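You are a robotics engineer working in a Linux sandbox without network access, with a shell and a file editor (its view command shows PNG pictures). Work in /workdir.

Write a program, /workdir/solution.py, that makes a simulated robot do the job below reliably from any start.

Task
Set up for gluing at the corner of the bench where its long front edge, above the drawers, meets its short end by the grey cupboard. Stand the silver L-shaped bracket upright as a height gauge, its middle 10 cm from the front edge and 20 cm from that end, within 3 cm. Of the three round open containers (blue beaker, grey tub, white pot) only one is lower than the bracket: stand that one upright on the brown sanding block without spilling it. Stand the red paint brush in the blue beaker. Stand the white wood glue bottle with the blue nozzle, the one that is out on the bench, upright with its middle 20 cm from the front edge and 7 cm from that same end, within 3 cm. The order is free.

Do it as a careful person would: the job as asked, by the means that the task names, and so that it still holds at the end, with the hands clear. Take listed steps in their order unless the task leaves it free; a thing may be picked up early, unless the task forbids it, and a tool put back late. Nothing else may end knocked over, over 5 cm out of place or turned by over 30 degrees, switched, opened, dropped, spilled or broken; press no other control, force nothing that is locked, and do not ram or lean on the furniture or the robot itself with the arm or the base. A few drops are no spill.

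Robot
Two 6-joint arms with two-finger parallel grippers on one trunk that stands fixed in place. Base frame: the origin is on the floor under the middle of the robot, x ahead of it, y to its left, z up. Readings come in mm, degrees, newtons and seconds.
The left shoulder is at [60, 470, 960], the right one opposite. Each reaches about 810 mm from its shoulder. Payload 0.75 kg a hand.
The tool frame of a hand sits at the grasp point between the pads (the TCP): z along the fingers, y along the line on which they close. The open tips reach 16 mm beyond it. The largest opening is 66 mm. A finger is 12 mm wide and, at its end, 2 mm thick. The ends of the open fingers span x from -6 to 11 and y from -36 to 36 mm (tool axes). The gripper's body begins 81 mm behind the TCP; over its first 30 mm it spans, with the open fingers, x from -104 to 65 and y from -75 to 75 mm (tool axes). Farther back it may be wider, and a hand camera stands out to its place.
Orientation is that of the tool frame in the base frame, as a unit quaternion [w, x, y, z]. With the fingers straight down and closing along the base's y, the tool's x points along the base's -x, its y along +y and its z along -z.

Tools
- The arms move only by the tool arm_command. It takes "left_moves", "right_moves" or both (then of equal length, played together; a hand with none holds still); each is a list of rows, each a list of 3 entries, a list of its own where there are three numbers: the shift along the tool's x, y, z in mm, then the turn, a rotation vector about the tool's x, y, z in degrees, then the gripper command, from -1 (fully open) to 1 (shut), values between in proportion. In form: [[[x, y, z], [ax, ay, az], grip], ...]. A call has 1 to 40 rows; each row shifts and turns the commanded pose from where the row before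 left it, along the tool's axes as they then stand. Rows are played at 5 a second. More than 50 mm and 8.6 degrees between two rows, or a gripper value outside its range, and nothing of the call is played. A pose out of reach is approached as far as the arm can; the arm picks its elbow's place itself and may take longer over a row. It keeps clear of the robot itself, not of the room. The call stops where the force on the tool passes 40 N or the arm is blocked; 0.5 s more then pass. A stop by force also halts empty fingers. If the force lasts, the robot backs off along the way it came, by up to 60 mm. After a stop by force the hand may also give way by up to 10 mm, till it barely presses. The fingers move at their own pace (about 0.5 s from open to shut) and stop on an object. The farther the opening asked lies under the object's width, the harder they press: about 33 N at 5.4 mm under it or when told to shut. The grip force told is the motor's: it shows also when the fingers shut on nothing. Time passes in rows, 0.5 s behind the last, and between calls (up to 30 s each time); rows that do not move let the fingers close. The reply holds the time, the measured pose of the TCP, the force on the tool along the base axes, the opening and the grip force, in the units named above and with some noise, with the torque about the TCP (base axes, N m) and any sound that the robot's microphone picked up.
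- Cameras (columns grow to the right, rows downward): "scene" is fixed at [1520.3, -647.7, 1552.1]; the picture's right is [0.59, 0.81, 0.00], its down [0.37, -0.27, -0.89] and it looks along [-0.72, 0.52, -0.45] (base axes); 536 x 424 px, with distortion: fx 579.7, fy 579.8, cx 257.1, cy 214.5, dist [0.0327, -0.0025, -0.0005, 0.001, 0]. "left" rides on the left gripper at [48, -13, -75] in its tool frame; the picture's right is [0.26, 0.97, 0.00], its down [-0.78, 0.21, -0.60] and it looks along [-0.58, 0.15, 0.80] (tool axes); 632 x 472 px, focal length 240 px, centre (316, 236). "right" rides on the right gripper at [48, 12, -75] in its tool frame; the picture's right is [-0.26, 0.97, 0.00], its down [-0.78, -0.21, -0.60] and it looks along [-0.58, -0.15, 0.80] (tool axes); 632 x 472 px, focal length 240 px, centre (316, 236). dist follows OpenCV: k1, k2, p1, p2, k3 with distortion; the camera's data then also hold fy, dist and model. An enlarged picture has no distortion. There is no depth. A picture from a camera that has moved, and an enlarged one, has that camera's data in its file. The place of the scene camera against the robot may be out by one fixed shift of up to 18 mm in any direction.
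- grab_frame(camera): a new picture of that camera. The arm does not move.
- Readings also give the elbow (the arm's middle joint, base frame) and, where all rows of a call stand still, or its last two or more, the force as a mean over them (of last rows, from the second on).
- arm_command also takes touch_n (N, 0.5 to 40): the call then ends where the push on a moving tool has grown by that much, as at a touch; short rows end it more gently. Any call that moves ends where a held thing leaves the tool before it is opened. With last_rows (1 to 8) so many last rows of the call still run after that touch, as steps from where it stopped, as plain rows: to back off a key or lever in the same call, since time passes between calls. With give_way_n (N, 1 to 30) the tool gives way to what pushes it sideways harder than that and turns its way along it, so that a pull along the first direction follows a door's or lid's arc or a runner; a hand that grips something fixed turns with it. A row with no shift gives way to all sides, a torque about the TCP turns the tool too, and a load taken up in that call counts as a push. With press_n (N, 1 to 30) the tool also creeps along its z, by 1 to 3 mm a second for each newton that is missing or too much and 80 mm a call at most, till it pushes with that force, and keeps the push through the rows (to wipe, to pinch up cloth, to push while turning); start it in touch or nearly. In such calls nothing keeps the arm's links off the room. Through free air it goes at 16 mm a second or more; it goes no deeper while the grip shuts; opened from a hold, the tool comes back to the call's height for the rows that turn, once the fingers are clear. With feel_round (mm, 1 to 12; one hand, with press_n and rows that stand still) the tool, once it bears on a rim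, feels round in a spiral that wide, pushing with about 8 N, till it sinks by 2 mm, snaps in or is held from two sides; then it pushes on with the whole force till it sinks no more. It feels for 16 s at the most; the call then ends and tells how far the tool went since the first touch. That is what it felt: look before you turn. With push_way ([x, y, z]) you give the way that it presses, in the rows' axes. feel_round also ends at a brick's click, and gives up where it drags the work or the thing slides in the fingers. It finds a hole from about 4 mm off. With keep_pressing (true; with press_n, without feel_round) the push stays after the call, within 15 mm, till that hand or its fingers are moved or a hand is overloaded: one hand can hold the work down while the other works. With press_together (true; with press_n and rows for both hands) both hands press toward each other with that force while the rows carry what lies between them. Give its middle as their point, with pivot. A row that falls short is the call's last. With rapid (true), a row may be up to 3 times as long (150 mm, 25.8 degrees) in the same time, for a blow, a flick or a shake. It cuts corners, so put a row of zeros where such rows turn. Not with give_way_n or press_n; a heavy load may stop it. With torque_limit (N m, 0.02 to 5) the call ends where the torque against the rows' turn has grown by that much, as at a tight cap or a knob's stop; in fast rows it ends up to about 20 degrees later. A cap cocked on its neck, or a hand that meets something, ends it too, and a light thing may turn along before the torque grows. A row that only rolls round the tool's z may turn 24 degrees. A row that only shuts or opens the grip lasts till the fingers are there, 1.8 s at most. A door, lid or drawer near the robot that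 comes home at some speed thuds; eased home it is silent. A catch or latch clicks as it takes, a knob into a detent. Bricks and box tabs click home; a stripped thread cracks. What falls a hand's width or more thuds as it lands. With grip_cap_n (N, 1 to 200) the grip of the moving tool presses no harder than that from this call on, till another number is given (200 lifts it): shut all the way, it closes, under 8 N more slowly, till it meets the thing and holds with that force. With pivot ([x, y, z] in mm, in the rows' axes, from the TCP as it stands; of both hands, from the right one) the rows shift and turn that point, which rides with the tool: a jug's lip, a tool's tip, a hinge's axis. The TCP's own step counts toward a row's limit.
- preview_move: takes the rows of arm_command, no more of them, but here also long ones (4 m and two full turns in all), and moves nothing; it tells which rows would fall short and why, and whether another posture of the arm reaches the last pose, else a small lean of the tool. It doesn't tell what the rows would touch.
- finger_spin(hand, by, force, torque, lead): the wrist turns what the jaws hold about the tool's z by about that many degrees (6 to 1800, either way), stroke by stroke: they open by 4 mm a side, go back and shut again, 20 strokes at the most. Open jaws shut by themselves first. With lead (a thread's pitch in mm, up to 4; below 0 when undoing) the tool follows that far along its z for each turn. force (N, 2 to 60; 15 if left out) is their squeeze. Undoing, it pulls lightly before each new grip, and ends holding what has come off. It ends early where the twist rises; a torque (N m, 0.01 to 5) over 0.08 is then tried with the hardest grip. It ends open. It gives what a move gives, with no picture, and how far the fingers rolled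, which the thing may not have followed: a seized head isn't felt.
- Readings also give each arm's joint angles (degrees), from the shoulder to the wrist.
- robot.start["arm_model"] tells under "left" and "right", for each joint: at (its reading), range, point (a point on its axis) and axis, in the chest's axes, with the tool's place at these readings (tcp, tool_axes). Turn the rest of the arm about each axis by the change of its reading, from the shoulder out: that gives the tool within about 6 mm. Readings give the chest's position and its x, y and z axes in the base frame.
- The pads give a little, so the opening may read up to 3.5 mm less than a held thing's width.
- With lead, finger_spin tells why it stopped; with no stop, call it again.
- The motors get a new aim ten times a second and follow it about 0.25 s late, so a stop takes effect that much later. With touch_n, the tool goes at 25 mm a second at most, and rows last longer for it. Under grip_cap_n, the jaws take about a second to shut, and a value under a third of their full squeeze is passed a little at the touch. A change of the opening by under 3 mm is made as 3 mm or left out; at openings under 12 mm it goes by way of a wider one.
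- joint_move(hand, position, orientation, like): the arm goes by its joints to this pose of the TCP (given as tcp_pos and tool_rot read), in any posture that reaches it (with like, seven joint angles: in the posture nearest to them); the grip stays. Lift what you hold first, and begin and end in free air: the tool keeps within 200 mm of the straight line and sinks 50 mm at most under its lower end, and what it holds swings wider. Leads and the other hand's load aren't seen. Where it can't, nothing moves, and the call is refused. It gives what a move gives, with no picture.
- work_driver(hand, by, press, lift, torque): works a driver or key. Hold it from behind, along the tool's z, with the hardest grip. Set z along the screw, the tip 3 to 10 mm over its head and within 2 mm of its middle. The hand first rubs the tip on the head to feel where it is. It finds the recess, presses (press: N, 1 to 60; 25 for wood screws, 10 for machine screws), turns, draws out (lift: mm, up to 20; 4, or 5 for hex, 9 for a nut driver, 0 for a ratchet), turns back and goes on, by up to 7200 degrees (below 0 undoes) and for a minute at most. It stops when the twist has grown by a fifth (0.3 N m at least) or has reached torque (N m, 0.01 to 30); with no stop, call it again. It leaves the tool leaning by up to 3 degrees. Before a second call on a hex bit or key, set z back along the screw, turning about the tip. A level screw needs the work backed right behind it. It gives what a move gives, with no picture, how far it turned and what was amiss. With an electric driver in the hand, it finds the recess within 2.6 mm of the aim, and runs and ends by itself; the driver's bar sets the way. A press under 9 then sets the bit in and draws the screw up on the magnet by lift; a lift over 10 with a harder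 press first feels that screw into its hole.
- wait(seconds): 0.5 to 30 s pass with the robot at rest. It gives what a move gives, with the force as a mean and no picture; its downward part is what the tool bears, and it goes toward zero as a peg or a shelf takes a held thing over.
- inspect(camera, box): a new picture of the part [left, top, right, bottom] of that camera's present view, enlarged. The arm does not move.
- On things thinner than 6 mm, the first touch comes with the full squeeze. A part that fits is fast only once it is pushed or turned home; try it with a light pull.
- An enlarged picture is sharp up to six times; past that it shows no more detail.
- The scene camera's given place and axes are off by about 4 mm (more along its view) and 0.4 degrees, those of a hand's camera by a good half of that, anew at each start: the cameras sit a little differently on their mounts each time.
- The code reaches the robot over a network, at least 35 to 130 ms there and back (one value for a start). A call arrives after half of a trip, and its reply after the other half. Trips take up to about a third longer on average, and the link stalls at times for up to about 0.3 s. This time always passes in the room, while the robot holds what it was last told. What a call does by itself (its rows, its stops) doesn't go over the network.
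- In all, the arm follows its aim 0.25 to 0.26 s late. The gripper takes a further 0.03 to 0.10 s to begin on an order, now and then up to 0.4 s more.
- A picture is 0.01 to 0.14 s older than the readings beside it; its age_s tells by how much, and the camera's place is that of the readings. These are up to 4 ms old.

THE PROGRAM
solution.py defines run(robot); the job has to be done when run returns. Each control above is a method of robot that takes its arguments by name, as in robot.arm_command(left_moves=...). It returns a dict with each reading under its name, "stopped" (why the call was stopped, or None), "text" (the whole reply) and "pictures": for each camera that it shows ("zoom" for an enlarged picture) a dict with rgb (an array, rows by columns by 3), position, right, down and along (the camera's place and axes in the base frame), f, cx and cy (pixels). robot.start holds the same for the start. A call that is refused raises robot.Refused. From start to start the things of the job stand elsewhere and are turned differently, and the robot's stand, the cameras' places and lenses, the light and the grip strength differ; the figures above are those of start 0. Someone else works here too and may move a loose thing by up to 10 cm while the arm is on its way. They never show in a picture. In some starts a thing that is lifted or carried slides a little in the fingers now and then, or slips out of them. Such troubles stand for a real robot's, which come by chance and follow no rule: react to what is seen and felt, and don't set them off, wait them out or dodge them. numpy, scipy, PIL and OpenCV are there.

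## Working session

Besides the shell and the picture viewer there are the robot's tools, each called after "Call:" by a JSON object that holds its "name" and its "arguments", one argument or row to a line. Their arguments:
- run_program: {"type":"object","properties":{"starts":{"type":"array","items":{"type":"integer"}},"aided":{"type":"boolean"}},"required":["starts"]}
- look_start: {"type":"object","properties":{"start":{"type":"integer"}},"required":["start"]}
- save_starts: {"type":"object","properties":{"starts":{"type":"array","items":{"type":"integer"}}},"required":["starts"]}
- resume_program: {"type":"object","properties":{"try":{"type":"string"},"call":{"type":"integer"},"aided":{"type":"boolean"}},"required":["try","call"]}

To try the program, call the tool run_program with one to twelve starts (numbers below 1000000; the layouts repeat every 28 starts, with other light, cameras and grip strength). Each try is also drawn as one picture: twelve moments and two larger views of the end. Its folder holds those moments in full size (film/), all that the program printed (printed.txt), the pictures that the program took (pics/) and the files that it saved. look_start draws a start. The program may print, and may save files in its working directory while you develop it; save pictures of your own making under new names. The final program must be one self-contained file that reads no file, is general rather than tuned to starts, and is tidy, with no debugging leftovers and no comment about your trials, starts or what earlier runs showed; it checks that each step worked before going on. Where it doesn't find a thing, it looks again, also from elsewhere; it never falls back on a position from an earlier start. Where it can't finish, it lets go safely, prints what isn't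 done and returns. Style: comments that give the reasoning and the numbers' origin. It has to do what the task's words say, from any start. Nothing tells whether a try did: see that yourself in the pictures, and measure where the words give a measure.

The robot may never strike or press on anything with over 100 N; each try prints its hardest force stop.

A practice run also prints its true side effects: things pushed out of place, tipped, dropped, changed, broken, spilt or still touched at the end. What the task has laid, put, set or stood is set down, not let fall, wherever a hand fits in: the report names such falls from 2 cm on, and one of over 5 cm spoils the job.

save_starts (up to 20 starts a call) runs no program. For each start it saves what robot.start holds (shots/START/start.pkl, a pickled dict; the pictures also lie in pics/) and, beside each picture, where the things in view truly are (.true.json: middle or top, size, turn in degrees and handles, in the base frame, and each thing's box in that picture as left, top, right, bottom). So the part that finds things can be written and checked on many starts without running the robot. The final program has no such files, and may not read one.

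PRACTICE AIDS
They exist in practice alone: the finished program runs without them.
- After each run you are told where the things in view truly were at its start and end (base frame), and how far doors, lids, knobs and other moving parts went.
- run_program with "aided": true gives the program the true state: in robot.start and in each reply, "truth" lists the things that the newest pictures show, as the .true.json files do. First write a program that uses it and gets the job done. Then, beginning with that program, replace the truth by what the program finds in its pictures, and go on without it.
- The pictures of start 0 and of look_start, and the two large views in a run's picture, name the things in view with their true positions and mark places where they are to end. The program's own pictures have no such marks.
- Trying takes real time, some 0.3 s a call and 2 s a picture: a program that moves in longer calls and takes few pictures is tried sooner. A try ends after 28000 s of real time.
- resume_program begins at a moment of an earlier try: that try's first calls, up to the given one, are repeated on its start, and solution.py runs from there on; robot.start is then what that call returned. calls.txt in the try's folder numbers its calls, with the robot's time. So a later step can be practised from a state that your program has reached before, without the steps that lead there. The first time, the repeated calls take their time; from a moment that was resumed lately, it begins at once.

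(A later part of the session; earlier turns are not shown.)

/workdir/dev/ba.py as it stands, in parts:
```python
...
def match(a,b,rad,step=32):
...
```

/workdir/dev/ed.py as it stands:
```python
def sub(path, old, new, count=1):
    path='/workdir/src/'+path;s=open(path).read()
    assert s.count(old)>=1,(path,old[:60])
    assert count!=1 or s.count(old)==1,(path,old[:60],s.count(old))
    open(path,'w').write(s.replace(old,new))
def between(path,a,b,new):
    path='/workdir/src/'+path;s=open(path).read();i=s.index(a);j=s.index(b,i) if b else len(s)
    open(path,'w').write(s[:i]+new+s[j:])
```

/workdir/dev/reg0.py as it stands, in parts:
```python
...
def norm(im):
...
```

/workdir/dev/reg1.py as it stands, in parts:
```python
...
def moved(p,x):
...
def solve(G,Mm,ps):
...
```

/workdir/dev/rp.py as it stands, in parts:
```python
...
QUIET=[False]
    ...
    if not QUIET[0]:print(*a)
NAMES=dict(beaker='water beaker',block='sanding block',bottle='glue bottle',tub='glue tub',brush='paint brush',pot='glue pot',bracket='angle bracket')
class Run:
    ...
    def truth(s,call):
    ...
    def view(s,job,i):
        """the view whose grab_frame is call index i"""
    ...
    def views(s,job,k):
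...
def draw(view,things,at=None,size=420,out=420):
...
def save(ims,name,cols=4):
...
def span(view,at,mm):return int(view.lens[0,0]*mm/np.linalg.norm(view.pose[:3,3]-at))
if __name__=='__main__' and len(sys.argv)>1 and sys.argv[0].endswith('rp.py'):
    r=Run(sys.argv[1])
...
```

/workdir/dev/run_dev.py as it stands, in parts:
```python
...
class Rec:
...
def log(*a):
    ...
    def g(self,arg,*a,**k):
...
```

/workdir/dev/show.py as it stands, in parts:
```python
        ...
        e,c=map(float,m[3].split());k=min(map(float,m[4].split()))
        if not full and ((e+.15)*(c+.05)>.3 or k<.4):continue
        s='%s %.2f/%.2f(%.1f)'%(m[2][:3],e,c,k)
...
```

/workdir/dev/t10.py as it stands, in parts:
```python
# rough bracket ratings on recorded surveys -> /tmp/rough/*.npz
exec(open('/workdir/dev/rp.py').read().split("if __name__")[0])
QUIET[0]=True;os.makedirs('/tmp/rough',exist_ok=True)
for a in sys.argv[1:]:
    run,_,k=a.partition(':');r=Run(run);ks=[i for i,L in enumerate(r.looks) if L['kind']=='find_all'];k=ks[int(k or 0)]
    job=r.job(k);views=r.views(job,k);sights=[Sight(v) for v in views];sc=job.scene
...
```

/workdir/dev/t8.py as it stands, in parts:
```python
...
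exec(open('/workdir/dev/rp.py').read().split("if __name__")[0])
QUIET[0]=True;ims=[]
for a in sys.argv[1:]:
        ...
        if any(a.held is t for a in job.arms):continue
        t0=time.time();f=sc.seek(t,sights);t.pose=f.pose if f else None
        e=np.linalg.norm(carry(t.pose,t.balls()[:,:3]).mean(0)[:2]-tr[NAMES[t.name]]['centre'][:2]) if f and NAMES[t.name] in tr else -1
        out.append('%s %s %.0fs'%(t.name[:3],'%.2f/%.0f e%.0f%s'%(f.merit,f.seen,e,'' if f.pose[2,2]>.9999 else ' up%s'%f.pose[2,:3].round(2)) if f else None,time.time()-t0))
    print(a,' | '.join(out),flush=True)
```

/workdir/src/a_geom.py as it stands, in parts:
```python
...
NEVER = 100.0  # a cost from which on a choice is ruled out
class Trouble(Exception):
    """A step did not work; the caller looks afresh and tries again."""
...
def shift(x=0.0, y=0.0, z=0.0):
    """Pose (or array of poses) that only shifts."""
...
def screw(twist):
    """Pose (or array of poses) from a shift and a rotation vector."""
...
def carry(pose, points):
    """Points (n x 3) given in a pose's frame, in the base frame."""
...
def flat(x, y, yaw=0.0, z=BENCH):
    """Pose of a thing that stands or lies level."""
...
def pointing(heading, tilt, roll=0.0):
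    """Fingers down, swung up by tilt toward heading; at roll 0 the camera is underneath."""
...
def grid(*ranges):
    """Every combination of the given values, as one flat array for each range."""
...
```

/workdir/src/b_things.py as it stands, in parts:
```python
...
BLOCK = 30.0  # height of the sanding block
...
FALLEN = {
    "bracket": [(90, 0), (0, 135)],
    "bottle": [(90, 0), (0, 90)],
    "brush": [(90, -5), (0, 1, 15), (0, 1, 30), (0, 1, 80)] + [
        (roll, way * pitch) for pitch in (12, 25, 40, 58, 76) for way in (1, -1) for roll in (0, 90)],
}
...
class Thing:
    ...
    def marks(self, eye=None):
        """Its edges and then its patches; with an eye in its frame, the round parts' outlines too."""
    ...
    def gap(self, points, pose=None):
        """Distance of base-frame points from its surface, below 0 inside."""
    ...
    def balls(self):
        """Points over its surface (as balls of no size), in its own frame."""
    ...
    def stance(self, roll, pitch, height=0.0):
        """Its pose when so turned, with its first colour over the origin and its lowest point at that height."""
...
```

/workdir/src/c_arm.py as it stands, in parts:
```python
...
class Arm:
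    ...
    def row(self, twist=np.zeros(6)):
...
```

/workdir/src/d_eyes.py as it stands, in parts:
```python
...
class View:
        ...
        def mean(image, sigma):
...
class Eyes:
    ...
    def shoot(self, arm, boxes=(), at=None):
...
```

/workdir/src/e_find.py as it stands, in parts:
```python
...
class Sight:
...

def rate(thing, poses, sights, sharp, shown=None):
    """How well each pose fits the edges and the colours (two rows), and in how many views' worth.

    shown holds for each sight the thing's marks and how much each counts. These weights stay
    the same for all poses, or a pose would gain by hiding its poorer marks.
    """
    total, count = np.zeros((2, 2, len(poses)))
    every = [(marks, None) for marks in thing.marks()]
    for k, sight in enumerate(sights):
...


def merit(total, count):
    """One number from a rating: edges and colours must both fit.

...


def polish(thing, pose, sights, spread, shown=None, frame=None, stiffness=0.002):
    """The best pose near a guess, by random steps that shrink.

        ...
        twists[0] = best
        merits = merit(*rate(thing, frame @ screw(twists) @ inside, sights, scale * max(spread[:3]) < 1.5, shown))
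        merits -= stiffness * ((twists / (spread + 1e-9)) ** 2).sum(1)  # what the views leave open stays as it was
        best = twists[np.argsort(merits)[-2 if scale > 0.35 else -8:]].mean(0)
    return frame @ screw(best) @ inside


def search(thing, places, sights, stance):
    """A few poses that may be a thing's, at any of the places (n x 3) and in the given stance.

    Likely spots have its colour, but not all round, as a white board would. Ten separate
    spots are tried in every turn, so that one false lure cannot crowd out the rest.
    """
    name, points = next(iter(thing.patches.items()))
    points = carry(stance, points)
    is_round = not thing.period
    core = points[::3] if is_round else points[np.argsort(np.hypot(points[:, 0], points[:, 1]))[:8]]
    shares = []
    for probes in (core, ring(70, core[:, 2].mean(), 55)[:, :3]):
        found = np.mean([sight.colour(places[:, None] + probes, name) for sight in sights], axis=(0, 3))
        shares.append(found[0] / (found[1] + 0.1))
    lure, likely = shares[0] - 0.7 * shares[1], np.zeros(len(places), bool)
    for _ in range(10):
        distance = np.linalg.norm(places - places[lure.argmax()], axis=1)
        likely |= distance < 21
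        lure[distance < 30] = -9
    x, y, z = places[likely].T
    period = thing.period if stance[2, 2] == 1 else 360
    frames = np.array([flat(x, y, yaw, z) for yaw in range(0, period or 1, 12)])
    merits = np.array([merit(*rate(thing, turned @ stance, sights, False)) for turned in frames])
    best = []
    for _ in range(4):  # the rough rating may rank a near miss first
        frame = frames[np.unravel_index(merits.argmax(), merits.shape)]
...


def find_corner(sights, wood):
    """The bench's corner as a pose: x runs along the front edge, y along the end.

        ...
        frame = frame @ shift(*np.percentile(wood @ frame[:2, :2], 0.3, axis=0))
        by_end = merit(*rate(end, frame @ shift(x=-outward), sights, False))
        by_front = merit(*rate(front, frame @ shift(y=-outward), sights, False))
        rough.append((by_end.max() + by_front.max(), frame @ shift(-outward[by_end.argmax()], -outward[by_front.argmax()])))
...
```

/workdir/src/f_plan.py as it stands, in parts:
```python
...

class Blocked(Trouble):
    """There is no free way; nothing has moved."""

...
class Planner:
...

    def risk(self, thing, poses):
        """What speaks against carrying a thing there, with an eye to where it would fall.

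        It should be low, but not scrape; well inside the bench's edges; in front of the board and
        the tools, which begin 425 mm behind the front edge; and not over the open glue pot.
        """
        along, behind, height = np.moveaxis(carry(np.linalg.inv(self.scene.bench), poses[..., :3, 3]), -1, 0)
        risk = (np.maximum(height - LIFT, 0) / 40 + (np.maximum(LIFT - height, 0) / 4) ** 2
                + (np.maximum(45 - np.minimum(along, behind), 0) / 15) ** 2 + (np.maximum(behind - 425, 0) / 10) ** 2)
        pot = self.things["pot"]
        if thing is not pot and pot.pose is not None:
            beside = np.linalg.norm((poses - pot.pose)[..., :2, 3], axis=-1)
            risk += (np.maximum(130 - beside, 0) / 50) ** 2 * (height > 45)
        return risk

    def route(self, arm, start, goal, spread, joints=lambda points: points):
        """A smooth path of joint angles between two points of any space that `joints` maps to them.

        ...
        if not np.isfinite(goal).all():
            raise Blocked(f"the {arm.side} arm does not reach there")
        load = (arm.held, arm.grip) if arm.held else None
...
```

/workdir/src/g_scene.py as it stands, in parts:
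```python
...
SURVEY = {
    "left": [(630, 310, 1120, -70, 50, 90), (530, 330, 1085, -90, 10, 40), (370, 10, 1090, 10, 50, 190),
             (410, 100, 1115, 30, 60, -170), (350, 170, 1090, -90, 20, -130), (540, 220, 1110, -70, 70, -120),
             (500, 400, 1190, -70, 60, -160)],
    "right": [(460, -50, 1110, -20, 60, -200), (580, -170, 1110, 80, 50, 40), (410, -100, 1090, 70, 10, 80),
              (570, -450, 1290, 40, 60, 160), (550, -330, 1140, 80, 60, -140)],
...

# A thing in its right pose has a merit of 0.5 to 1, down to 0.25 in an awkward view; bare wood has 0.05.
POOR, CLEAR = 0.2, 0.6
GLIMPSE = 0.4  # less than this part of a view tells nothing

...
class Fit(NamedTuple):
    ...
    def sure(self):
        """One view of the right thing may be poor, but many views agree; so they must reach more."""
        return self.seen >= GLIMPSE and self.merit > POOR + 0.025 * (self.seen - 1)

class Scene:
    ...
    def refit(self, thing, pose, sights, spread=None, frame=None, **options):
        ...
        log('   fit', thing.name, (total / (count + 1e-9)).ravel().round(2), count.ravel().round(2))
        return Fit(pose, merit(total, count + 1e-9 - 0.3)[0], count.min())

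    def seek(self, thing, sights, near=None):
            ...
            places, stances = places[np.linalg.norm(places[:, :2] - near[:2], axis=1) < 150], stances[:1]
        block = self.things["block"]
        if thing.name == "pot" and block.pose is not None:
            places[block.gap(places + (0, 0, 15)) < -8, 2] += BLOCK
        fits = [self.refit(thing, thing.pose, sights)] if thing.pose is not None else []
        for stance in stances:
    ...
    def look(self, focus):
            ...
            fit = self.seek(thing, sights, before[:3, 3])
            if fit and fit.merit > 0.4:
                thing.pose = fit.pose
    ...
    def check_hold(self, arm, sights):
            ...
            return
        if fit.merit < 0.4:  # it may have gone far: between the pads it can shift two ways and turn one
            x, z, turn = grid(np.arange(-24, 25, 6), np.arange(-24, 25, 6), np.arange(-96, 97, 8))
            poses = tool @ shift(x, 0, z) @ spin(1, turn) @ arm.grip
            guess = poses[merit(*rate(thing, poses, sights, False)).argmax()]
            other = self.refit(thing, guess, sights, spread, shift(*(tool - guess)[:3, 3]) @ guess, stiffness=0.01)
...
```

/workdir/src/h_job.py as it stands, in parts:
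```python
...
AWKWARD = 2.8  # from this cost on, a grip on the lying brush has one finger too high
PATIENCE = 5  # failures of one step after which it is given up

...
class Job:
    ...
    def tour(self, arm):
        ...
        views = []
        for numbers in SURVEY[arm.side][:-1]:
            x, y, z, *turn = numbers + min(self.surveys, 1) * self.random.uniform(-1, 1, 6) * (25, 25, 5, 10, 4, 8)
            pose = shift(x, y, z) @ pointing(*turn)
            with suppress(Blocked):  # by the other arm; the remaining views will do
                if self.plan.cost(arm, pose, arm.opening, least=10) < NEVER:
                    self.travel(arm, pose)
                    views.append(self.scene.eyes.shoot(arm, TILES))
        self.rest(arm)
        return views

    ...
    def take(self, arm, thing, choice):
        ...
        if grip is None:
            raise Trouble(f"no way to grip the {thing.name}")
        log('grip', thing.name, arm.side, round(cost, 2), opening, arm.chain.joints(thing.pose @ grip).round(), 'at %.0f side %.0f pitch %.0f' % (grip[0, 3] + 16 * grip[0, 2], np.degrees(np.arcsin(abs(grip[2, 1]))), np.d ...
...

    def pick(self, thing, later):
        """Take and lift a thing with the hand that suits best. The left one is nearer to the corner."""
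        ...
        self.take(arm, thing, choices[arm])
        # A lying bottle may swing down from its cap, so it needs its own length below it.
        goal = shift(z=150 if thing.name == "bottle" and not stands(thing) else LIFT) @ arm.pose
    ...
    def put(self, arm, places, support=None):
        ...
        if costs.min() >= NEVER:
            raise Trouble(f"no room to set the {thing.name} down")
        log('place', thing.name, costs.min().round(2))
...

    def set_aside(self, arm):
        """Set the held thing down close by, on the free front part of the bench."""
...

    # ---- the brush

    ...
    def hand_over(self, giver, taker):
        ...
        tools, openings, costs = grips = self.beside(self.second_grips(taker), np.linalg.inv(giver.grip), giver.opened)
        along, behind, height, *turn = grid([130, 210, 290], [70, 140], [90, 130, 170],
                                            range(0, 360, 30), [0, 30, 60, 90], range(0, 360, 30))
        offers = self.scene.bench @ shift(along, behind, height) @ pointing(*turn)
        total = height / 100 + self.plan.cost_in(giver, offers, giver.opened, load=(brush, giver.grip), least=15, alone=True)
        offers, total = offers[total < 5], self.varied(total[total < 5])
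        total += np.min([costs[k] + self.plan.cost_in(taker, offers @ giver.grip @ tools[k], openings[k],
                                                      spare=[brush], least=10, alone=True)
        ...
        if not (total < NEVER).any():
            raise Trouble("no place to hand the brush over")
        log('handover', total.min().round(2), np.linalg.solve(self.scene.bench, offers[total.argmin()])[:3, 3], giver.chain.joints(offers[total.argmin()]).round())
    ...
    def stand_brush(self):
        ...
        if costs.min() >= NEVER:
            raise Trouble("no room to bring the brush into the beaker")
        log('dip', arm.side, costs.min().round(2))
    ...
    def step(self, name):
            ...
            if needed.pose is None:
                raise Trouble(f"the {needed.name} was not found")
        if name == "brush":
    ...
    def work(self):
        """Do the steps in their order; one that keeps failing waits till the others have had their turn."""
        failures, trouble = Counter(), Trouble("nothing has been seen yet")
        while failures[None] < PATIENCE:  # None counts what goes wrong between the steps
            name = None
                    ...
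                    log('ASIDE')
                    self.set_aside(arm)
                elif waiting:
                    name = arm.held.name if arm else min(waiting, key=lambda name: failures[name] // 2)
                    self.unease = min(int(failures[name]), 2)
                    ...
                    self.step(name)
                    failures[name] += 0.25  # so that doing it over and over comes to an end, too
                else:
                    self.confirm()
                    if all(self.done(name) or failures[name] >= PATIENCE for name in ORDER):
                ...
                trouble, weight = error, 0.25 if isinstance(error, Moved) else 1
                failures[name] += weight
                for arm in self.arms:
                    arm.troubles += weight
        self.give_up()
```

```bash
cd /workdir && cat > dev/fitstat.py <<'E'
import re,sys,glob,numpy as np,collections
D=collections.defaultdict(list)
for p in sys.argv[1:]:
  for f in glob.glob('/workdir/runs/'+p+'*/log.txt'):
    seen=set()
    for l in open(f):
        m=re.match(r'(\d+) \S+\s+fit (\w+) \[(.*?)\] \[(.*?)\]',l)
        if m and (m[1],m[2]) not in seen:
            seen.add((m[1],m[2]))
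            e,c=map(float,m[3].split());k=min(map(float,m[4].split()))
            if 2.5>k>=.4:D[m[2]].append((e,c,e*(c+.3),f[14:-8]+':'+m[1]))
np.set_printoptions(precision=2,suppress=True,linewidth=200)
for k in sorted(D):
    a=np.array([d[:3] for d in D[k]]);print(k,len(a),*[np.percentile(a[:,i],[0,2,10,50]) for i in range(3)]);print('    ',*['%s %.2f/%.2f'%(d[3].replace('_start','_'),*d[:2]) for d in sorted(D[k],key=lambda d:d[2])[:5]],sep=', ')
E
python3 dev/fitstat.py 014_start{0,2,4,8} 012 015_start{5,6,9,11,12,13}; python3 dev/show.py 015_start3 180 600 | grep -v "^[0-9]* bra\|KNOWN" | cut -c1-200 | head -70
```

```text
beaker 379 [0.51 0.56 0.63 0.74] [0.68 0.72 0.78 0.91] [0.57 0.64 0.73 0.87]
    , 015_12:259 0.52/0.80, 014_4:172 0.57/0.72, 015_6:225 0.54/0.81, 014_4:159 0.58/0.74, 015_6:230 0.54/0.83
block 314 [0.27 0.38 0.41 0.58] [0.61 0.66 0.74 0.86] [0.3  0.4  0.44 0.67]
    , 015_9:262 0.30/0.70, 015_9:206 0.27/0.88, 015_13:156 0.35/0.70, 015_9:87 0.34/0.74, 014_8:104 0.33/0.80
bottle 340 [0.34 0.43 0.48 0.63] [0.53 0.63 0.77 0.83] [0.28 0.49 0.55 0.71]
    , 014_2:127 0.34/0.53, 014_2:115 0.34/0.63, 014_2:120 0.47/0.61, 012_1:99 0.39/0.81, 015_13:204 0.51/0.58
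bracket 370 [-0.02  0.33  0.44  0.55] [0.3  0.43 0.57 0.86] [-0.01  0.26  0.43  0.63]
    , 014_0:73 -0.02/0.30, 014_8:198 0.11/0.39, 014_8:174 0.28/0.47, 014_2:127 0.30/0.42, 014_2:218 0.30/0.45
brush 333 [0.18 0.5  0.64 0.81] [0.   0.44 0.72 0.97] [0.05 0.38 0.67 1.01]
    , 015_13:150 0.18/0.00, 015_11:117 0.30/0.47, 015_11:123 0.33/0.43, 015_12:125 0.52/0.34, 015_5:118 0.51/0.40
pot 309 [0.35 0.49 0.61 0.7 ] [0.32 0.67 0.83 0.98] [0.32 0.42 0.7  0.89]
    , 014_4:78 0.39/0.52, 015_6:213 0.53/0.32, 014_4:90 0.46/0.53, 014_4:83 0.41/0.67, 015_5:75 0.35/0.85
tub 361 [0.52 0.54 0.66 0.79] [0.76 0.79 0.84 0.94] [0.6  0.67 0.77 0.97]
    , 012_1:200 0.53/0.83, 014_2:198 0.53/0.85, 012_1:196 0.53/0.86, 015_12:228 0.53/0.88, 015_12:233 0.53/0.88
186 STOP stopped in row ([-3.2, -2.6, -0.9], [29, 33, 81, 62, 62, 120]) TROUBLE Trouble right arm stopped: stopped in row 11 (right hand): the held thing left the tool; the commanded pose is now the m
227 blo 0.29/0.57(2.9) blo 0.28/0.44(2.7) bru 0.03/0.02(2.8) bru 0.26/0.65(1.9) bru 0.27/0.43(1.4) bra 0.04/0.27(3.6) STEP bracket
230 mv [0.7 -1.3 0.] TROUBLE Trouble no way to grip the bracket
288 blo 0.27/0.65(3.1) blo 0.28/0.41(3.7) blo 0.28/0.63(3.9) bru 0.24/0.59(1.8) bru 0.28/0.40(3.4) bru 0.36/0.37(2.8) bru 0.29/0.61(1.6) bru 0.23/0.61(3.7) bru 0.21/0.67(3.9) bra 0.25/0.68(0.9) bra 0.
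291 mv [-0.1 -1.8 0.] TROUBLE Trouble no way to grip the bracket
334 blo 0.25/0.64(2.8) blo 0.26/0.46(3.4) bra 0.16/0.88(5.2) bra 0.19/0.78(1.9) STEP brush
338 mv [0.7 -1.5 -1.7] grip brush left 2.31 39.0 [51 47 56 1 57 11.] at -44 side 5 pitch 20
341 s 70.0 1.0 mv [-0.6 2.1 2.1]
347 s 28 2.1 mv [-4.1 2.4 -2.4]
354 s 0 4.2 mv [-1.2 3.2 -4.9]
360 closed 21.7 32.9 [-2.2 -3.7 -2 0.2 -0.7 -0.2]
367 in hand [0 2.5 1.2 -0.4 -1.6 1.7] gap 7.8 dip left 0.67
373 in hand [-4.8 -2.2 -1.9 -3.6 1 -1.9] gap 9.0 mv [-0.4 0.6 0.]
379 down [-3.4 -0.2 2.3 -0.1 -0.4 -0.1] [-9.9, 6.4, 1.3]
385 mv [-5.1 0.4 -2.2 0 -8.5 1.] STEP bottle
391 mv [-0.5 0.1 1.] grip bottle left 0.02 54 [13 39 69 79 47 -96.] at -8 side 0 pitch -70
394 s 70.0 2.4 mv [0.5 -0.9 0.8]
400 s 28 0.6 mv [-0.3 0.2 2.6]
406 s 0 1.9 mv [-0.3 0.2 -0.2]
411 closed 28.9 32.7 [1.2 0.3 0.7 0.5 0.1 -0.2]
419 TROUBLE Trouble the bottle has slipped out
466 blo 0.20/0.58(4.0) bot 0.05/0.35(4.1) bra 0.31/0.50(0.7) STEP bottle
470 mv [-0.4 0 -0.5] grip bottle left 0.08 54 [40 42 64 -77 51 94.] at -4 side 0 pitch -28
473 s 70.0 3.0 mv [0.7 -0.7 -0.2]
479 s 28 1.1 mv [-0.2 0.8 0.7]
484 s 0 1.7 mv [0.3 -1.7 -4.]
489 closed 28.9 33.4 [1.6 -0.6 -0.4 0.1 0.2 0.4]
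495 in hand [-2 2.8 0.6 0.9 0.7 1.9] gap -7.5 place bottle 0.15
500 in hand [-0.6 -0.1 -0.8 0 0.2 1.4] gap -7.2
504 down [0.8 -1.8 -0.] [1.7, -1.0, 6.7]
510 mv [-0.2 -2.8 0.] STEP bracket
516 mv [0.2 0.4 -0.2] grip bracket right 2.88 62 [50 41 64 -4 39 7.] at -33 side 0 pitch -35
520 s 70.0 3.3 mv [1.4 0.5 -0.2]
526 s 28 1.7 mv [-0.2 0 0.]
531 s 0 0.7 mv [0.3 -0.3 -0.2]
536 closed 39.1 32.7 [-0.9 0.6 -0.1 -0.4 -0.2 -0.3]
542 in hand [-0.8 0.5 0.2 0.5 0.2 0.3] gap 3.9 place bracket 0.23
547 in hand [0.2 0 -1.1 -0.9 -0.4 0.5] gap 3.7
551 down [1.2 1.2 -0.6] [-13.7, -15.7, 1.3]
557 mv [-0.5 -0.3 -0.2]
564 mv [0.2 0.1 -0.3]
568 mv [0 -0.6 0.]
572 mv [-2.8 -0.3 1.6 -4.6 -1.1 -0.5]
576 mv [0.2 0.4 -0.6]
```

View /workdir/runs/015_start3/film.png

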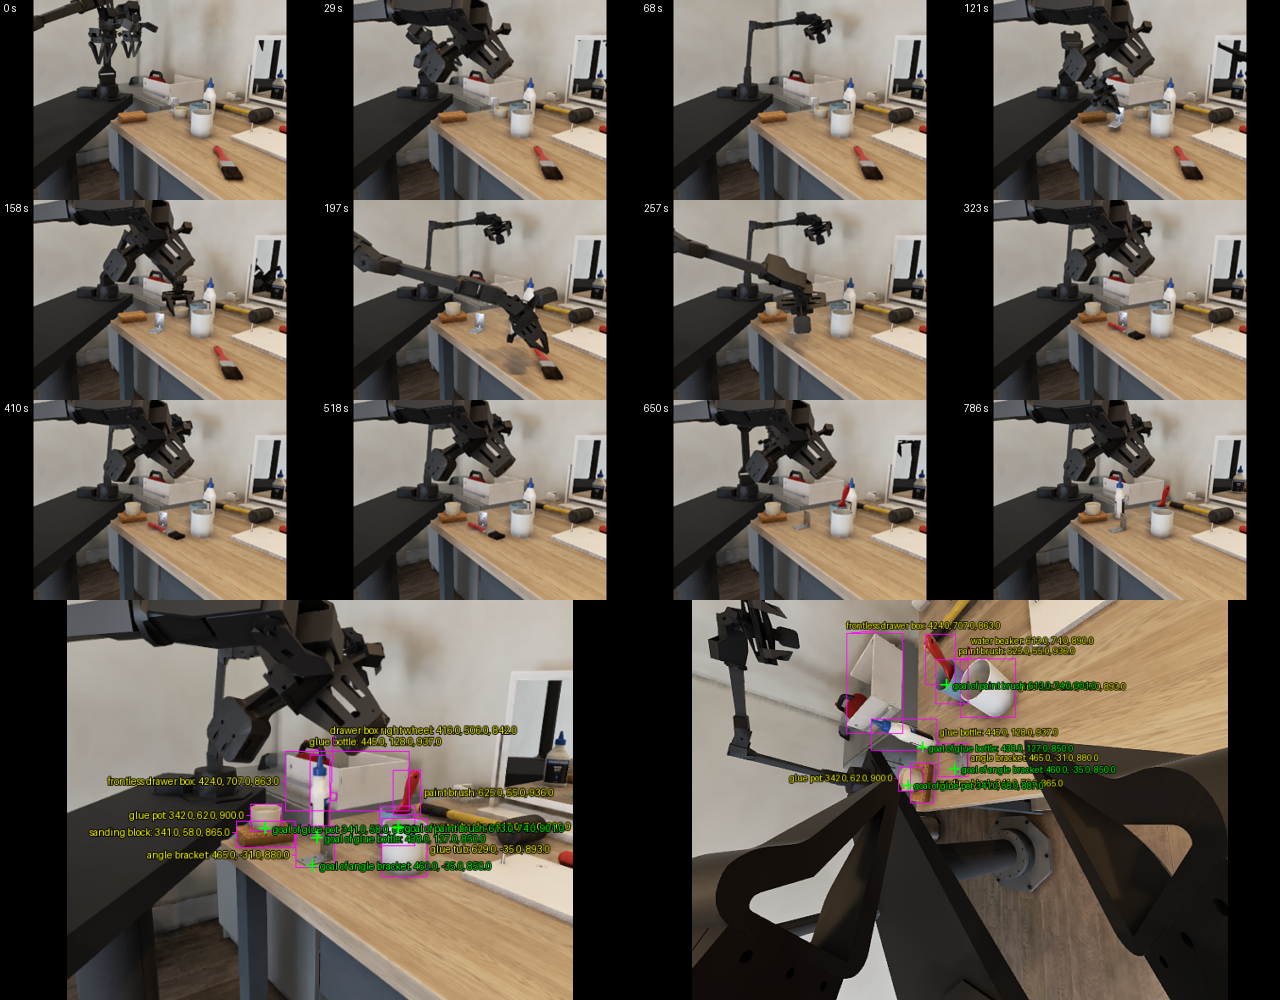

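```bash
cd /workdir && python3 - <<'E'
exec(open('/workdir/dev/ed.py').read())
sub('e_find.py','''def rate(thing, poses, sights, sharp, shown=None):''','''def rate(thing, poses, sights, sharp, shown=None, step=1):''')
sub('e_find.py','''    the same for all poses, or a pose would gain by hiding its poorer marks.
''','''    the same for all poses, or a pose would gain by hiding its poorer marks. Without it,
    every step-th mark counts wherever it is in view.
''')
sub('e_find.py','every = [(marks, None) for marks in thing.marks()]','every = [(marks[::step], None) for marks in thing.marks()]')
between('e_find.py','def merit(','def polish','''def promise(total, count):
    """One number from a rating, to steer by: the colours lead to a thing before its edges meet.

    The added part of a view keeps a lucky glimpse from outdoing a full sight.
    """
    edges, colours = total / (count + 0.3)
    return (edges + 0.15) * (colours + 0.05)


def merit(total, count):
    """One number from a rating, to judge by: mainly the edges, as shadow and gloss spoil colours."""
    edges, colours = total / (count + 1e-9)
    return edges * (colours + 0.3)


''')
sub('e_find.py','''        merits = merit(*rate(thing, frame @ screw(twists) @ inside, sights, scale * max(spread[:3]) < 1.5, shown))
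        merits -= stiffness * ((twists / (spread + 1e-9)) ** 2).sum(1)  # what the views leave open stays as it was
        best = twists[np.argsort(merits)[-2 if scale > 0.35 else -8:]].mean(0)''','''        scores = promise(*rate(thing, frame @ screw(twists) @ inside, sights, scale * max(spread[:3]) < 1.5, shown))
        scores -= stiffness * ((twists / (spread + 1e-9)) ** 2).sum(1)  # what the views leave open stays as it was
        best = twists[np.argsort(scores)[-2 if scale > 0.35 else -8:]].mean(0)''')
between('e_find.py','def search(','def find_corner','''def search(thing, places, sights, stance):
    """A few poses that may be a thing's, at any of the places (n x 3) and in the given stance.

    Every place that shows a fair share of its colour is tried in every turn. For the bracket
    that is the whole white board too, so the rough rating only names up to ten contenders.
    """
    name, points = next(iter(thing.patches.items()))
    points = carry(stance, points)
    core = points[np.argsort(np.hypot(points[:, 0], points[:, 1]))[:9]] if thing.period else points[::3]
    found = np.mean([sight.colour(places[:, None] + core, name) for sight in sights], axis=(0, 3))
    share = found[0] / (found[1] + 0.1)
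    x, y, z = places[np.argsort(-share)[:max(300, (share > 0.25).sum())]].T
    period = thing.period if stance[2, 2] == 1 else 360
    frames = np.array([flat(x, y, yaw, z) for yaw in range(0, period or 1, 12)])
    ratings = [rate(thing, turned @ stance, sights, False, step=2) for turned in frames]
    scores = np.array([merit(total, count + 0.5) for total, count in ratings])
    poses, least = [], 0.65 * scores.max()
    while len(poses) < 10 and scores.max() > least:
        frame = frames[np.unravel_index(scores.argmax(), scores.shape)]
        poses.append(polish(thing, frame @ stance, sights, np.array([3, 3, 0, 0, 0, 6 * bool(period)]), frame=frame))
        scores[abs(frames - frame)[..., :2, :].max(-2) @ [20, 20, 0, 1] < 30] = -9  # within 30 mm, less with a turn
    return poses


''')
sub('e_find.py','by_end = merit(','by_end = promise(')
sub('e_find.py','by_front = merit(','by_front = promise(')
sub('g_scene.py','merit(total, count + 1e-9 - 0.3)[0]','merit(total, count)[0]')
sub('g_scene.py','guess = poses[merit(','guess = poses[promise(')
between('g_scene.py','# A thing in its right pose','GLIMPSE =','''# A thing in its right pose has a merit of 0.45 to 1.1, down to 0.2 in an awkward view or in a
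# hand's shadow. Bare wood has 0.1 at most, and the best look-alike 0.3.
POOR, FAIR, CLEAR = 0.16, 0.35, 0.5
''')
sub('g_scene.py','POOR + 0.025 * (self.seen - 1)','POOR + 0.03 * (self.seen - 1)')
sub('g_scene.py','if fit and fit.merit > 0.4:','if fit and fit.merit > FAIR:')
sub('g_scene.py','if fit.merit < 0.4:  # it may','if fit.merit < FAIR:  # it may')
sub('g_scene.py','''        block = self.things["block"]
        if thing.name == "pot" and block.pose is not None:
            places[block.gap(places + (0, 0, 15)) < -8, 2] += BLOCK
''','''        for other in self.things.values():
            if other is not thing and other.pose is not None and thing.name != "brush":  # that may lie on top
                taken = other.gap(places + (0, 0, 15)) < -8
                if (thing.name, other.name) == ("pot", "block"):
                    places[taken, 2] += BLOCK
                else:
                    places = places[~taken]
''')
sub('g_scene.py','(630, 310, 1120, -70, 50, 90)','(612, 315, 1120, -70, 50, 90)')
sub('g_scene.py','(460, -50, 1110, -20, 60, -200), (580, -170, 1110, 80, 50, 40)','(452, -62, 1110, -20, 60, -200), (574, -174, 1110, 80, 50, 40)')
between('h_job.py','        for numbers in SURVEY[arm.side][:-1]:','        self.rest(arm)\n        return views','''        for numbers in SURVEY[arm.side][:-1]:
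            x, y, z, *turn = (numbers + bool(self.surveys) * self.random.uniform(-1, 1, (30, 6)) * (30, 30, 8, 12, 5, 10)).T
            poses = shift(x, y, z) @ pointing(*turn)
            able = poses[self.plan.cost(arm, poses, arm.opening, least=15) < NEVER]
            with suppress(Blocked):  # by the other arm; the remaining views will do
                for pose in able[:1]:
                    self.travel(arm, pose)
                    views.append(self.scene.eyes.shoot(arm, TILES))
''')
between('f_plan.py','    def risk(','    def route(','''    def risk(self, thing, poses):
        """What speaks against carrying a thing there, with an eye to where it would fall.

        It should be low, but not scrape; well inside the bench's edges; in front of the board and
        the tools, which begin 425 mm behind the front edge; and not over others, least of all the pot.
        """
        along, behind, height = np.moveaxis(carry(np.linalg.inv(self.scene.bench), poses[..., :3, 3]), -1, 0)
        risk = (np.maximum(height - LIFT, 0) / 40 + (np.maximum(LIFT - height, 0) / 4) ** 2
                + (np.maximum(45 - np.minimum(along, behind), 0) / 15) ** 2 + (np.maximum(behind - 425, 0) / 10) ** 2)
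        for name, scale in ("pot", 50), ("bracket", 90):
            other = self.things[name]
            if other is not thing and other.pose is not None:
                beside = np.linalg.norm((poses - other.pose)[..., :2, 3], axis=-1)
                risk += (np.maximum(130 - beside, 0) / scale) ** 2 * (height > 45)
        return risk

''')
sub('f_plan.py','and not over others, least of all the pot.','and not over the open pot or the light bracket.')
sub('f_plan.py','''class Blocked(Trouble):
    """There is no free way; nothing has moved."""''','''class Blocked(Trouble):
    """There is no free grip, place or way; nothing has moved."""''')
sub('h_job.py','grid([130, 210, 290], [70, 140], [90, 130, 170],','grid([150, 220, 290, 340], [70, 140], [90, 130, 170],')
sub('h_job.py','''        total = height / 100 + self.plan.cost_in(giver, offers, giver.opened, load=(brush, giver.grip), least=15, alone=True)
        offers, total = offers[total < 5], self.varied(total[total < 5])
''','''        total = self.plan.cost_in(giver, offers, giver.opened, load=(brush, giver.grip), least=15, alone=True)
        offers, total = offers[total < 4], self.varied(total[total < 4])
        total += self.plan.risk(brush, offers @ giver.grip) / 2
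''')
for t in 'f"no way to grip the {thing.name}"','f"no room to set the {thing.name} down"','"no place to hand the brush over"','"no room to bring the brush into the beaker"','f"the {needed.name} was not found"':
    sub('h_job.py','raise Trouble('+t,'raise Blocked('+t)
between('h_job.py','    def pick(self','        # A lying bottle','''    def best_hand(self, thing, later):
        """The arm that suits best, and its grip. The left one is nearer to the corner, so it is favoured."""
        choices = {arm: self.best_grip(arm, thing, grips_on(thing), later) for arm in self.arms}
        arm = min(self.arms, key=lambda arm: choices[arm][0] + (arm is self.right))
        return arm, choices[arm]

    def make_room(self, thing, later):
        """If something that was put in its place bars every grip on a thing, set it aside for now."""
        for blocker in (self.things[name] for name in ("bottle", "bracket", "pot") if self.done(name)):
            pose, blocker.pose = blocker.pose, None
            cost = self.best_hand(thing, later)[1][0]
            blocker.pose = pose
            if cost < NEVER:
                poses, costs = self.spare_places(blocker)
                for taken in pose, thing.pose:
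                    costs += np.maximum(220 - np.linalg.norm((poses - taken)[:, :2, 3], axis=1), 0) / 15
                log('MAKE ROOM', blocker.name)
                self.move(blocker, lambda: (poses, costs))
                self.rest(*self.arms)
                return

    def pick(self, thing, later):
        """Take a thing and lift it."""
        self.rest(*self.arms)
        self.scene.look(thing)
        arm, choice = self.best_hand(thing, later)
        if choice[0] >= NEVER and not self.done(thing.name):
            self.make_room(thing, later)
            arm, choice = self.best_hand(thing, later)
        self.take(arm, thing, choice)
''')
between('h_job.py','    def set_aside(','    # ---- the brush','''    def spare_places(self, thing):
        """Poses for setting a thing aside, the nearer the cheaper. The board begins 270 mm back and 370 along."""
        along, behind, yaw = grid(np.arange(70, 500, 50), np.arange(70, 400, 50), np.arange(0, 360, 30))
        frames = (self.scene.bench @ flat(along, behind, yaw, 0))[(behind < 200) | (along < 290)]
        poses = np.vstack([frames @ thing.stance(roll, 0) for roll in range(0, 360 if thing.name == "brush" else 1, 90)])
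        return poses, np.linalg.norm((poses - thing.pose)[:, :2, 3], axis=1) / 50 + 2 * (abs(poses[:, 2, 2]) < 0.5)

''')
sub('h_job.py','''                    self.set_aside(arm)
''','''                    places = self.spare_places(arm.held)
                    self.put(arm, lambda: places)
''')
sub('h_job.py','''        """Do the steps in their order; one that keeps failing waits till the others have had their turn."""
        failures, trouble = Counter(), Trouble("nothing has been seen yet")
''','''        """Do the steps in their order; one that is blocked waits till another has been done."""
        failures, blocked, trouble = Counter(), Counter(), Trouble("nothing has been seen yet")
''')
sub('h_job.py','min(waiting, key=lambda name: failures[name] // 2)','min(waiting, key=blocked.__getitem__)')
sub('h_job.py','''                    failures[name] += 0.25  # so that doing it over and over comes to an end, too
''','''                    failures[name] += 0.25  # so that doing it over and over comes to an end, too
                    blocked.clear()
''')
sub('h_job.py','''                failures[name] += weight
''','''                failures[name] += weight
                blocked[name] += isinstance(error, Blocked)
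''')
sub('h_job.py','PATIENCE = 5 ','PATIENCE = 6 ')
E
sed -i 's/(e+.15)\*(c+.05)>.3/e*(c+.3)>.3/' dev/show.py
python3 - <<'E'
s=open('/workdir/dev/t8.py').read()
s=s.replace("e=np.linalg.norm(carry(t.pose,t.balls()[:,:3]).mean(0)[:2]","e=np.linalg.norm(t.pose[:2,3]")
s=s.replace("QUIET[0]=True;ims=[]","QUIET[0]=True;ims=[];FITS=[];rf=Scene.refit\ndef refit(*a,**k):FITS.append(rf(*a,**k));return FITS[-1]\nScene.refit=refit")
s=s.replace("t0=time.time();f=","t0=time.time();FITS.clear();f=")
s=s.replace("out.append(","sec=max([g.merit for g in FITS if g.seen>1.5 and (not f or np.linalg.norm((g.pose-f.pose)[:3,3])>25)],default=0)\n        out.append('(%.2f)'%sec+")
open('/workdir/dev/t8.py','w').write(s)
E
export OMP_NUM_THREADS=1 OPENBLAS_NUM_THREADS=1; (python3 dev/t8.py 015_start{3:1,3:2,3:3,7,10,10:1,10:2,14,14:1} &  python3 dev/t8.py 014_start{0,2,4,3:1} 015_start{5,9,13,7:3}; wait)
```

```text
015_start3:1 (0.00)bea 0.86/4 e5 1s | (0.00)blo 0.50/3 e4 1s | (0.00)bot 0.78/5 e6 0s | (0.00)tub 1.02/4 e5 0s | (0.01)bru 0.68/3 e5 1s | (0.00)pot 0.93/4 e4 0s | (0.40)bra 0.34/4 e385 30s
014_start0 (0.00)bea 0.90/7 e3 2s | (0.00)blo 0.69/8 e2 1s | (0.00)bot 0.64/7 e4 2s | (0.00)tub 0.96/8 e2 1s | (0.00)bru 0.98/7 e3 1s | (0.00)pot 0.88/7 e3 1s | (0.32)bra 0.47/6 e3 42s
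014_start2 (0.00)bea 0.79/6 e6 2s | (0.00)blo 0.55/7 e5 1s | (0.00)bot 0.65/7 e8 2s | (0.00)tub 0.83/8 e7 1s | (0.00)bru 0.84/5 e9 1s | (0.00)pot 0.79/6 e6 1s | (0.25)bra 0.64/6 e5 11s
015_start3:2 (0.00)bea 0.84/6 e6 1s | (0.00)blo 0.51/4 e4 0s | (0.00)bot 0.79/6 e6 0s | (0.00)tub 0.90/6 e6 0s | (0.00)bru 0.61/7 e7 0s | (0.00)pot 0.94/5 e4 0s | (0.25)bra 0.27/4 e490 up[0. 1. 0.] 45s
014_start4 (0.00)bea 0.81/7 e4 2s | (0.00)blo 0.68/6 e4 1s | (0.00)bot 0.67/6 e4 2s | (0.00)tub 0.78/7 e5 1s | (0.00)bru 0.92/7 e6 1s | (0.00)pot 0.85/5 e6 1s | (0.35)bra 0.50/7 e5 14s
014_start3:1 (0.00)bea 0.93/6 e5 2s | (0.00)blo 0.43/4 e3 1s | (0.00)bot 0.74/7 e5 0s | (0.00)tub 0.97/7 e5 0s | (0.23)bru 0.80/3 e3 up[0.11 0.99 0.02] 4s | (0.00)pot 0.93/6 e3 0s | (0.00)bra 0.54/8 e4 0s
015_start3:3 (0.00)bea 0.89/4 e6 1s | (0.00)blo 0.50/3 e4 1s | (0.00)bot 0.70/4 e6 0s | (0.00)tub 0.93/4 e6 0s | (0.00)bru 0.73/6 e6 0s | (0.00)pot 0.93/4 e4 0s | (0.31)bra 0.23/3 e379 33s
015_start5 (0.00)bea 0.86/6 e3 2s | (0.00)blo 0.61/7 e2 1s | (0.03)bot 0.60/5 e3 4s | (0.00)tub 0.95/6 e2 1s | (0.00)bru 0.94/5 e4 1s | (0.00)pot 0.92/5 e3 0s | (0.00)bra 0.79/7 e2 10s
015_start7 (0.00)bea 0.73/6 e5 2s | (0.00)blo 0.61/6 e5 1s | (0.02)bot 0.61/6 e6 2s | (0.00)tub 0.91/6 e4 1s | (0.00)bru 1.00/4 e7 1s | (0.00)pot 0.95/6 e4 0s | (0.28)bra 0.58/7 e6 8s
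015_start9 (0.00)bea 0.79/6 e1 2s | (0.00)blo 0.45/7 e0 1s | (0.00)bot 0.67/6 e2 2s | (0.00)tub 0.94/6 e1 1s | (0.00)bru 0.89/6 e4 1s | (0.00)pot 0.90/6 e2 0s | (0.33)bra 0.45/7 e2 34s
015_start10 (0.00)bea 0.83/6 e5 1s | (0.00)blo 0.60/7 e4 1s | (0.00)bot 0.64/6 e4 1s | (0.00)tub 0.86/6 e6 1s | (0.00)bru 1.00/6 e9 1s | (0.00)pot 0.91/7 e4 0s | (0.31)bra 0.50/6 e5 36s
015_start13 (0.00)bea 0.88/5 e3 1s | (0.00)blo 0.52/7 e1 1s | (0.05)bot 0.57/5 e2 4s | (0.00)tub 0.93/6 e3 1s | (0.00)bru 0.88/4 e5 1s | (0.00)pot 0.87/6 e3 0s | (0.00)bra 0.74/7 e3 10s
015_start7:3 (0.00)bea 0.75/3 e6 1s | (0.00)blo 0.55/2 e5 0s | (0.00)bot 0.62/3 e5 0s | (0.00)tub 0.86/4 e3 0s | (0.00)bru 1.07/2 e7 up[-0.93 -0.02 -0.37] 0s | (0.00)pot 0.83/3 e4 0s | (0.00)bra 0.53/3 e5 0s
015_start10:1 (0.00)bea 0.80/5 e6 1s | (0.00)blo 0.51/6 e4 0s | (0.00)bot 0.74/5 e5 0s | (0.00)tub 0.86/6 e6 0s | (0.00)bru 0.94/5 e9 0s | (0.00)pot 0.91/5 e4 0s | (0.29)bra 0.46/5 e5 30s
015_start10:2 (0.00)bea 0.80/5 e5 1s | (0.00)blo 0.52/7 e4 0s | (0.00)bot 0.79/5 e4 0s | (0.00)tub 0.87/5 e6 0s | (0.00)bru 0.97/5 e9 0s | (0.00)pot 0.91/6 e4 0s | (0.27)bra 0.53/5 e5 9s
015_start14 (0.00)bea 0.81/7 e4 1s | (0.00)blo 0.51/6 e3 1s | (0.01)bot 0.59/6 e5 1s | (0.00)tub 0.92/5 e6 1s | (0.00)bru 0.71/4 e4 1s | (0.00)pot 0.85/3 e4 0s | (0.00)bra 0.65/5 e6 8s
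015_start14:1 (0.00)bea 0.79/6 e4 1s | (0.00)blo 0.56/5 e3 0s | (0.00)bot 0.59/5 e4 0s | (0.00)tub 0.87/5 e5 0s | (0.00)bru 0.75/4 e5 0s | (0.00)pot 0.82/3 e4 0s | (0.00)bra 0.68/4 e3 8s
```

```bash
cd /workdir && cat > dev/t12.py <<'E'
# overlay of the true bracket (refitted) and the best false one:  run:k
exec(open('/workdir/dev/rp.py').read().split("if __name__")[0])
QUIET[0]=True;ims=[];FITS=[];rf=Scene.refit
def refit(*a,**k):FITS.append(rf(*a,**k));return FITS[-1]
Scene.refit=refit
for a in sys.argv[1:]:
    run,_,k=a.partition(':');r=Run(run);ks=[i for i,L in enumerate(r.looks) if L['kind']=='find_all'];k=ks[int(k or 0)]
    job=r.job(k);views=r.views(job,k);sights=[Sight(v) for v in views];sc=job.scene
    sc.bench=r.looks[k+1]['bench']
    for n,p in r.looks[k+1]['poses'].items():job.things[n].pose=p
    t=job.things['bracket'];tr=r.truth(r.looks[k]['call'])['angle bracket'];print(tr['centre'],tr['yaw'],tr['tilt'])
    f=sc.refit(t,flat(*tr['centre'][:2],tr['yaw']),sights);f=sc.refit(t,f.pose,sights);t.pose=None
    FITS.clear();FALLEN={};sc.seek(t,sights);g=max([g for g in FITS if g.seen>1.5 and np.linalg.norm((g.pose-f.pose)[:3,3])>25],key=lambda g:g.merit)
    for h in f,g:
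        print(np.linalg.solve(sc.bench,h.pose)[:2,3],h.merit,h.seen);at=h.pose[:3,3]+(0,0,20);row=[]
        for s in sights:
            tot,c=rate(t,h.pose[None],[s],True,[sc.shown(t,h.pose,s)])
            if c.min()>.4:row.append(draw(s.view,[(t,h.pose,(0,255,0))],at,span(s.view,at,130),240));cv2.putText(row[-1],'%.2f %.2f'%tuple((tot/c).ravel()),(2,16),0,.6,(255,0,0),2)
        ims+=(row+[row[0]*0]*6)[:6]
save(ims,'o.png',6)
E
export OMP_NUM_THREADS=1 OPENBLAS_NUM_THREADS=1; python3 dev/t12.py 015_start3:2 015_start9
```

```text
[469.0, -14.0, 880.0] -109.0 0
[190.98 119.2 ] 0.4415549864319352 5.21494327906419
[433.95 333.97] 0.25041117151246445 6.2973666018600705
[557.0, 226.0, 880.0] 47.0 0
[ 33.71 302.89] 0.45348212356851475 7.1537261490429005
[436.86 400.47] 0.30759387236484714 4.753199145248955
```

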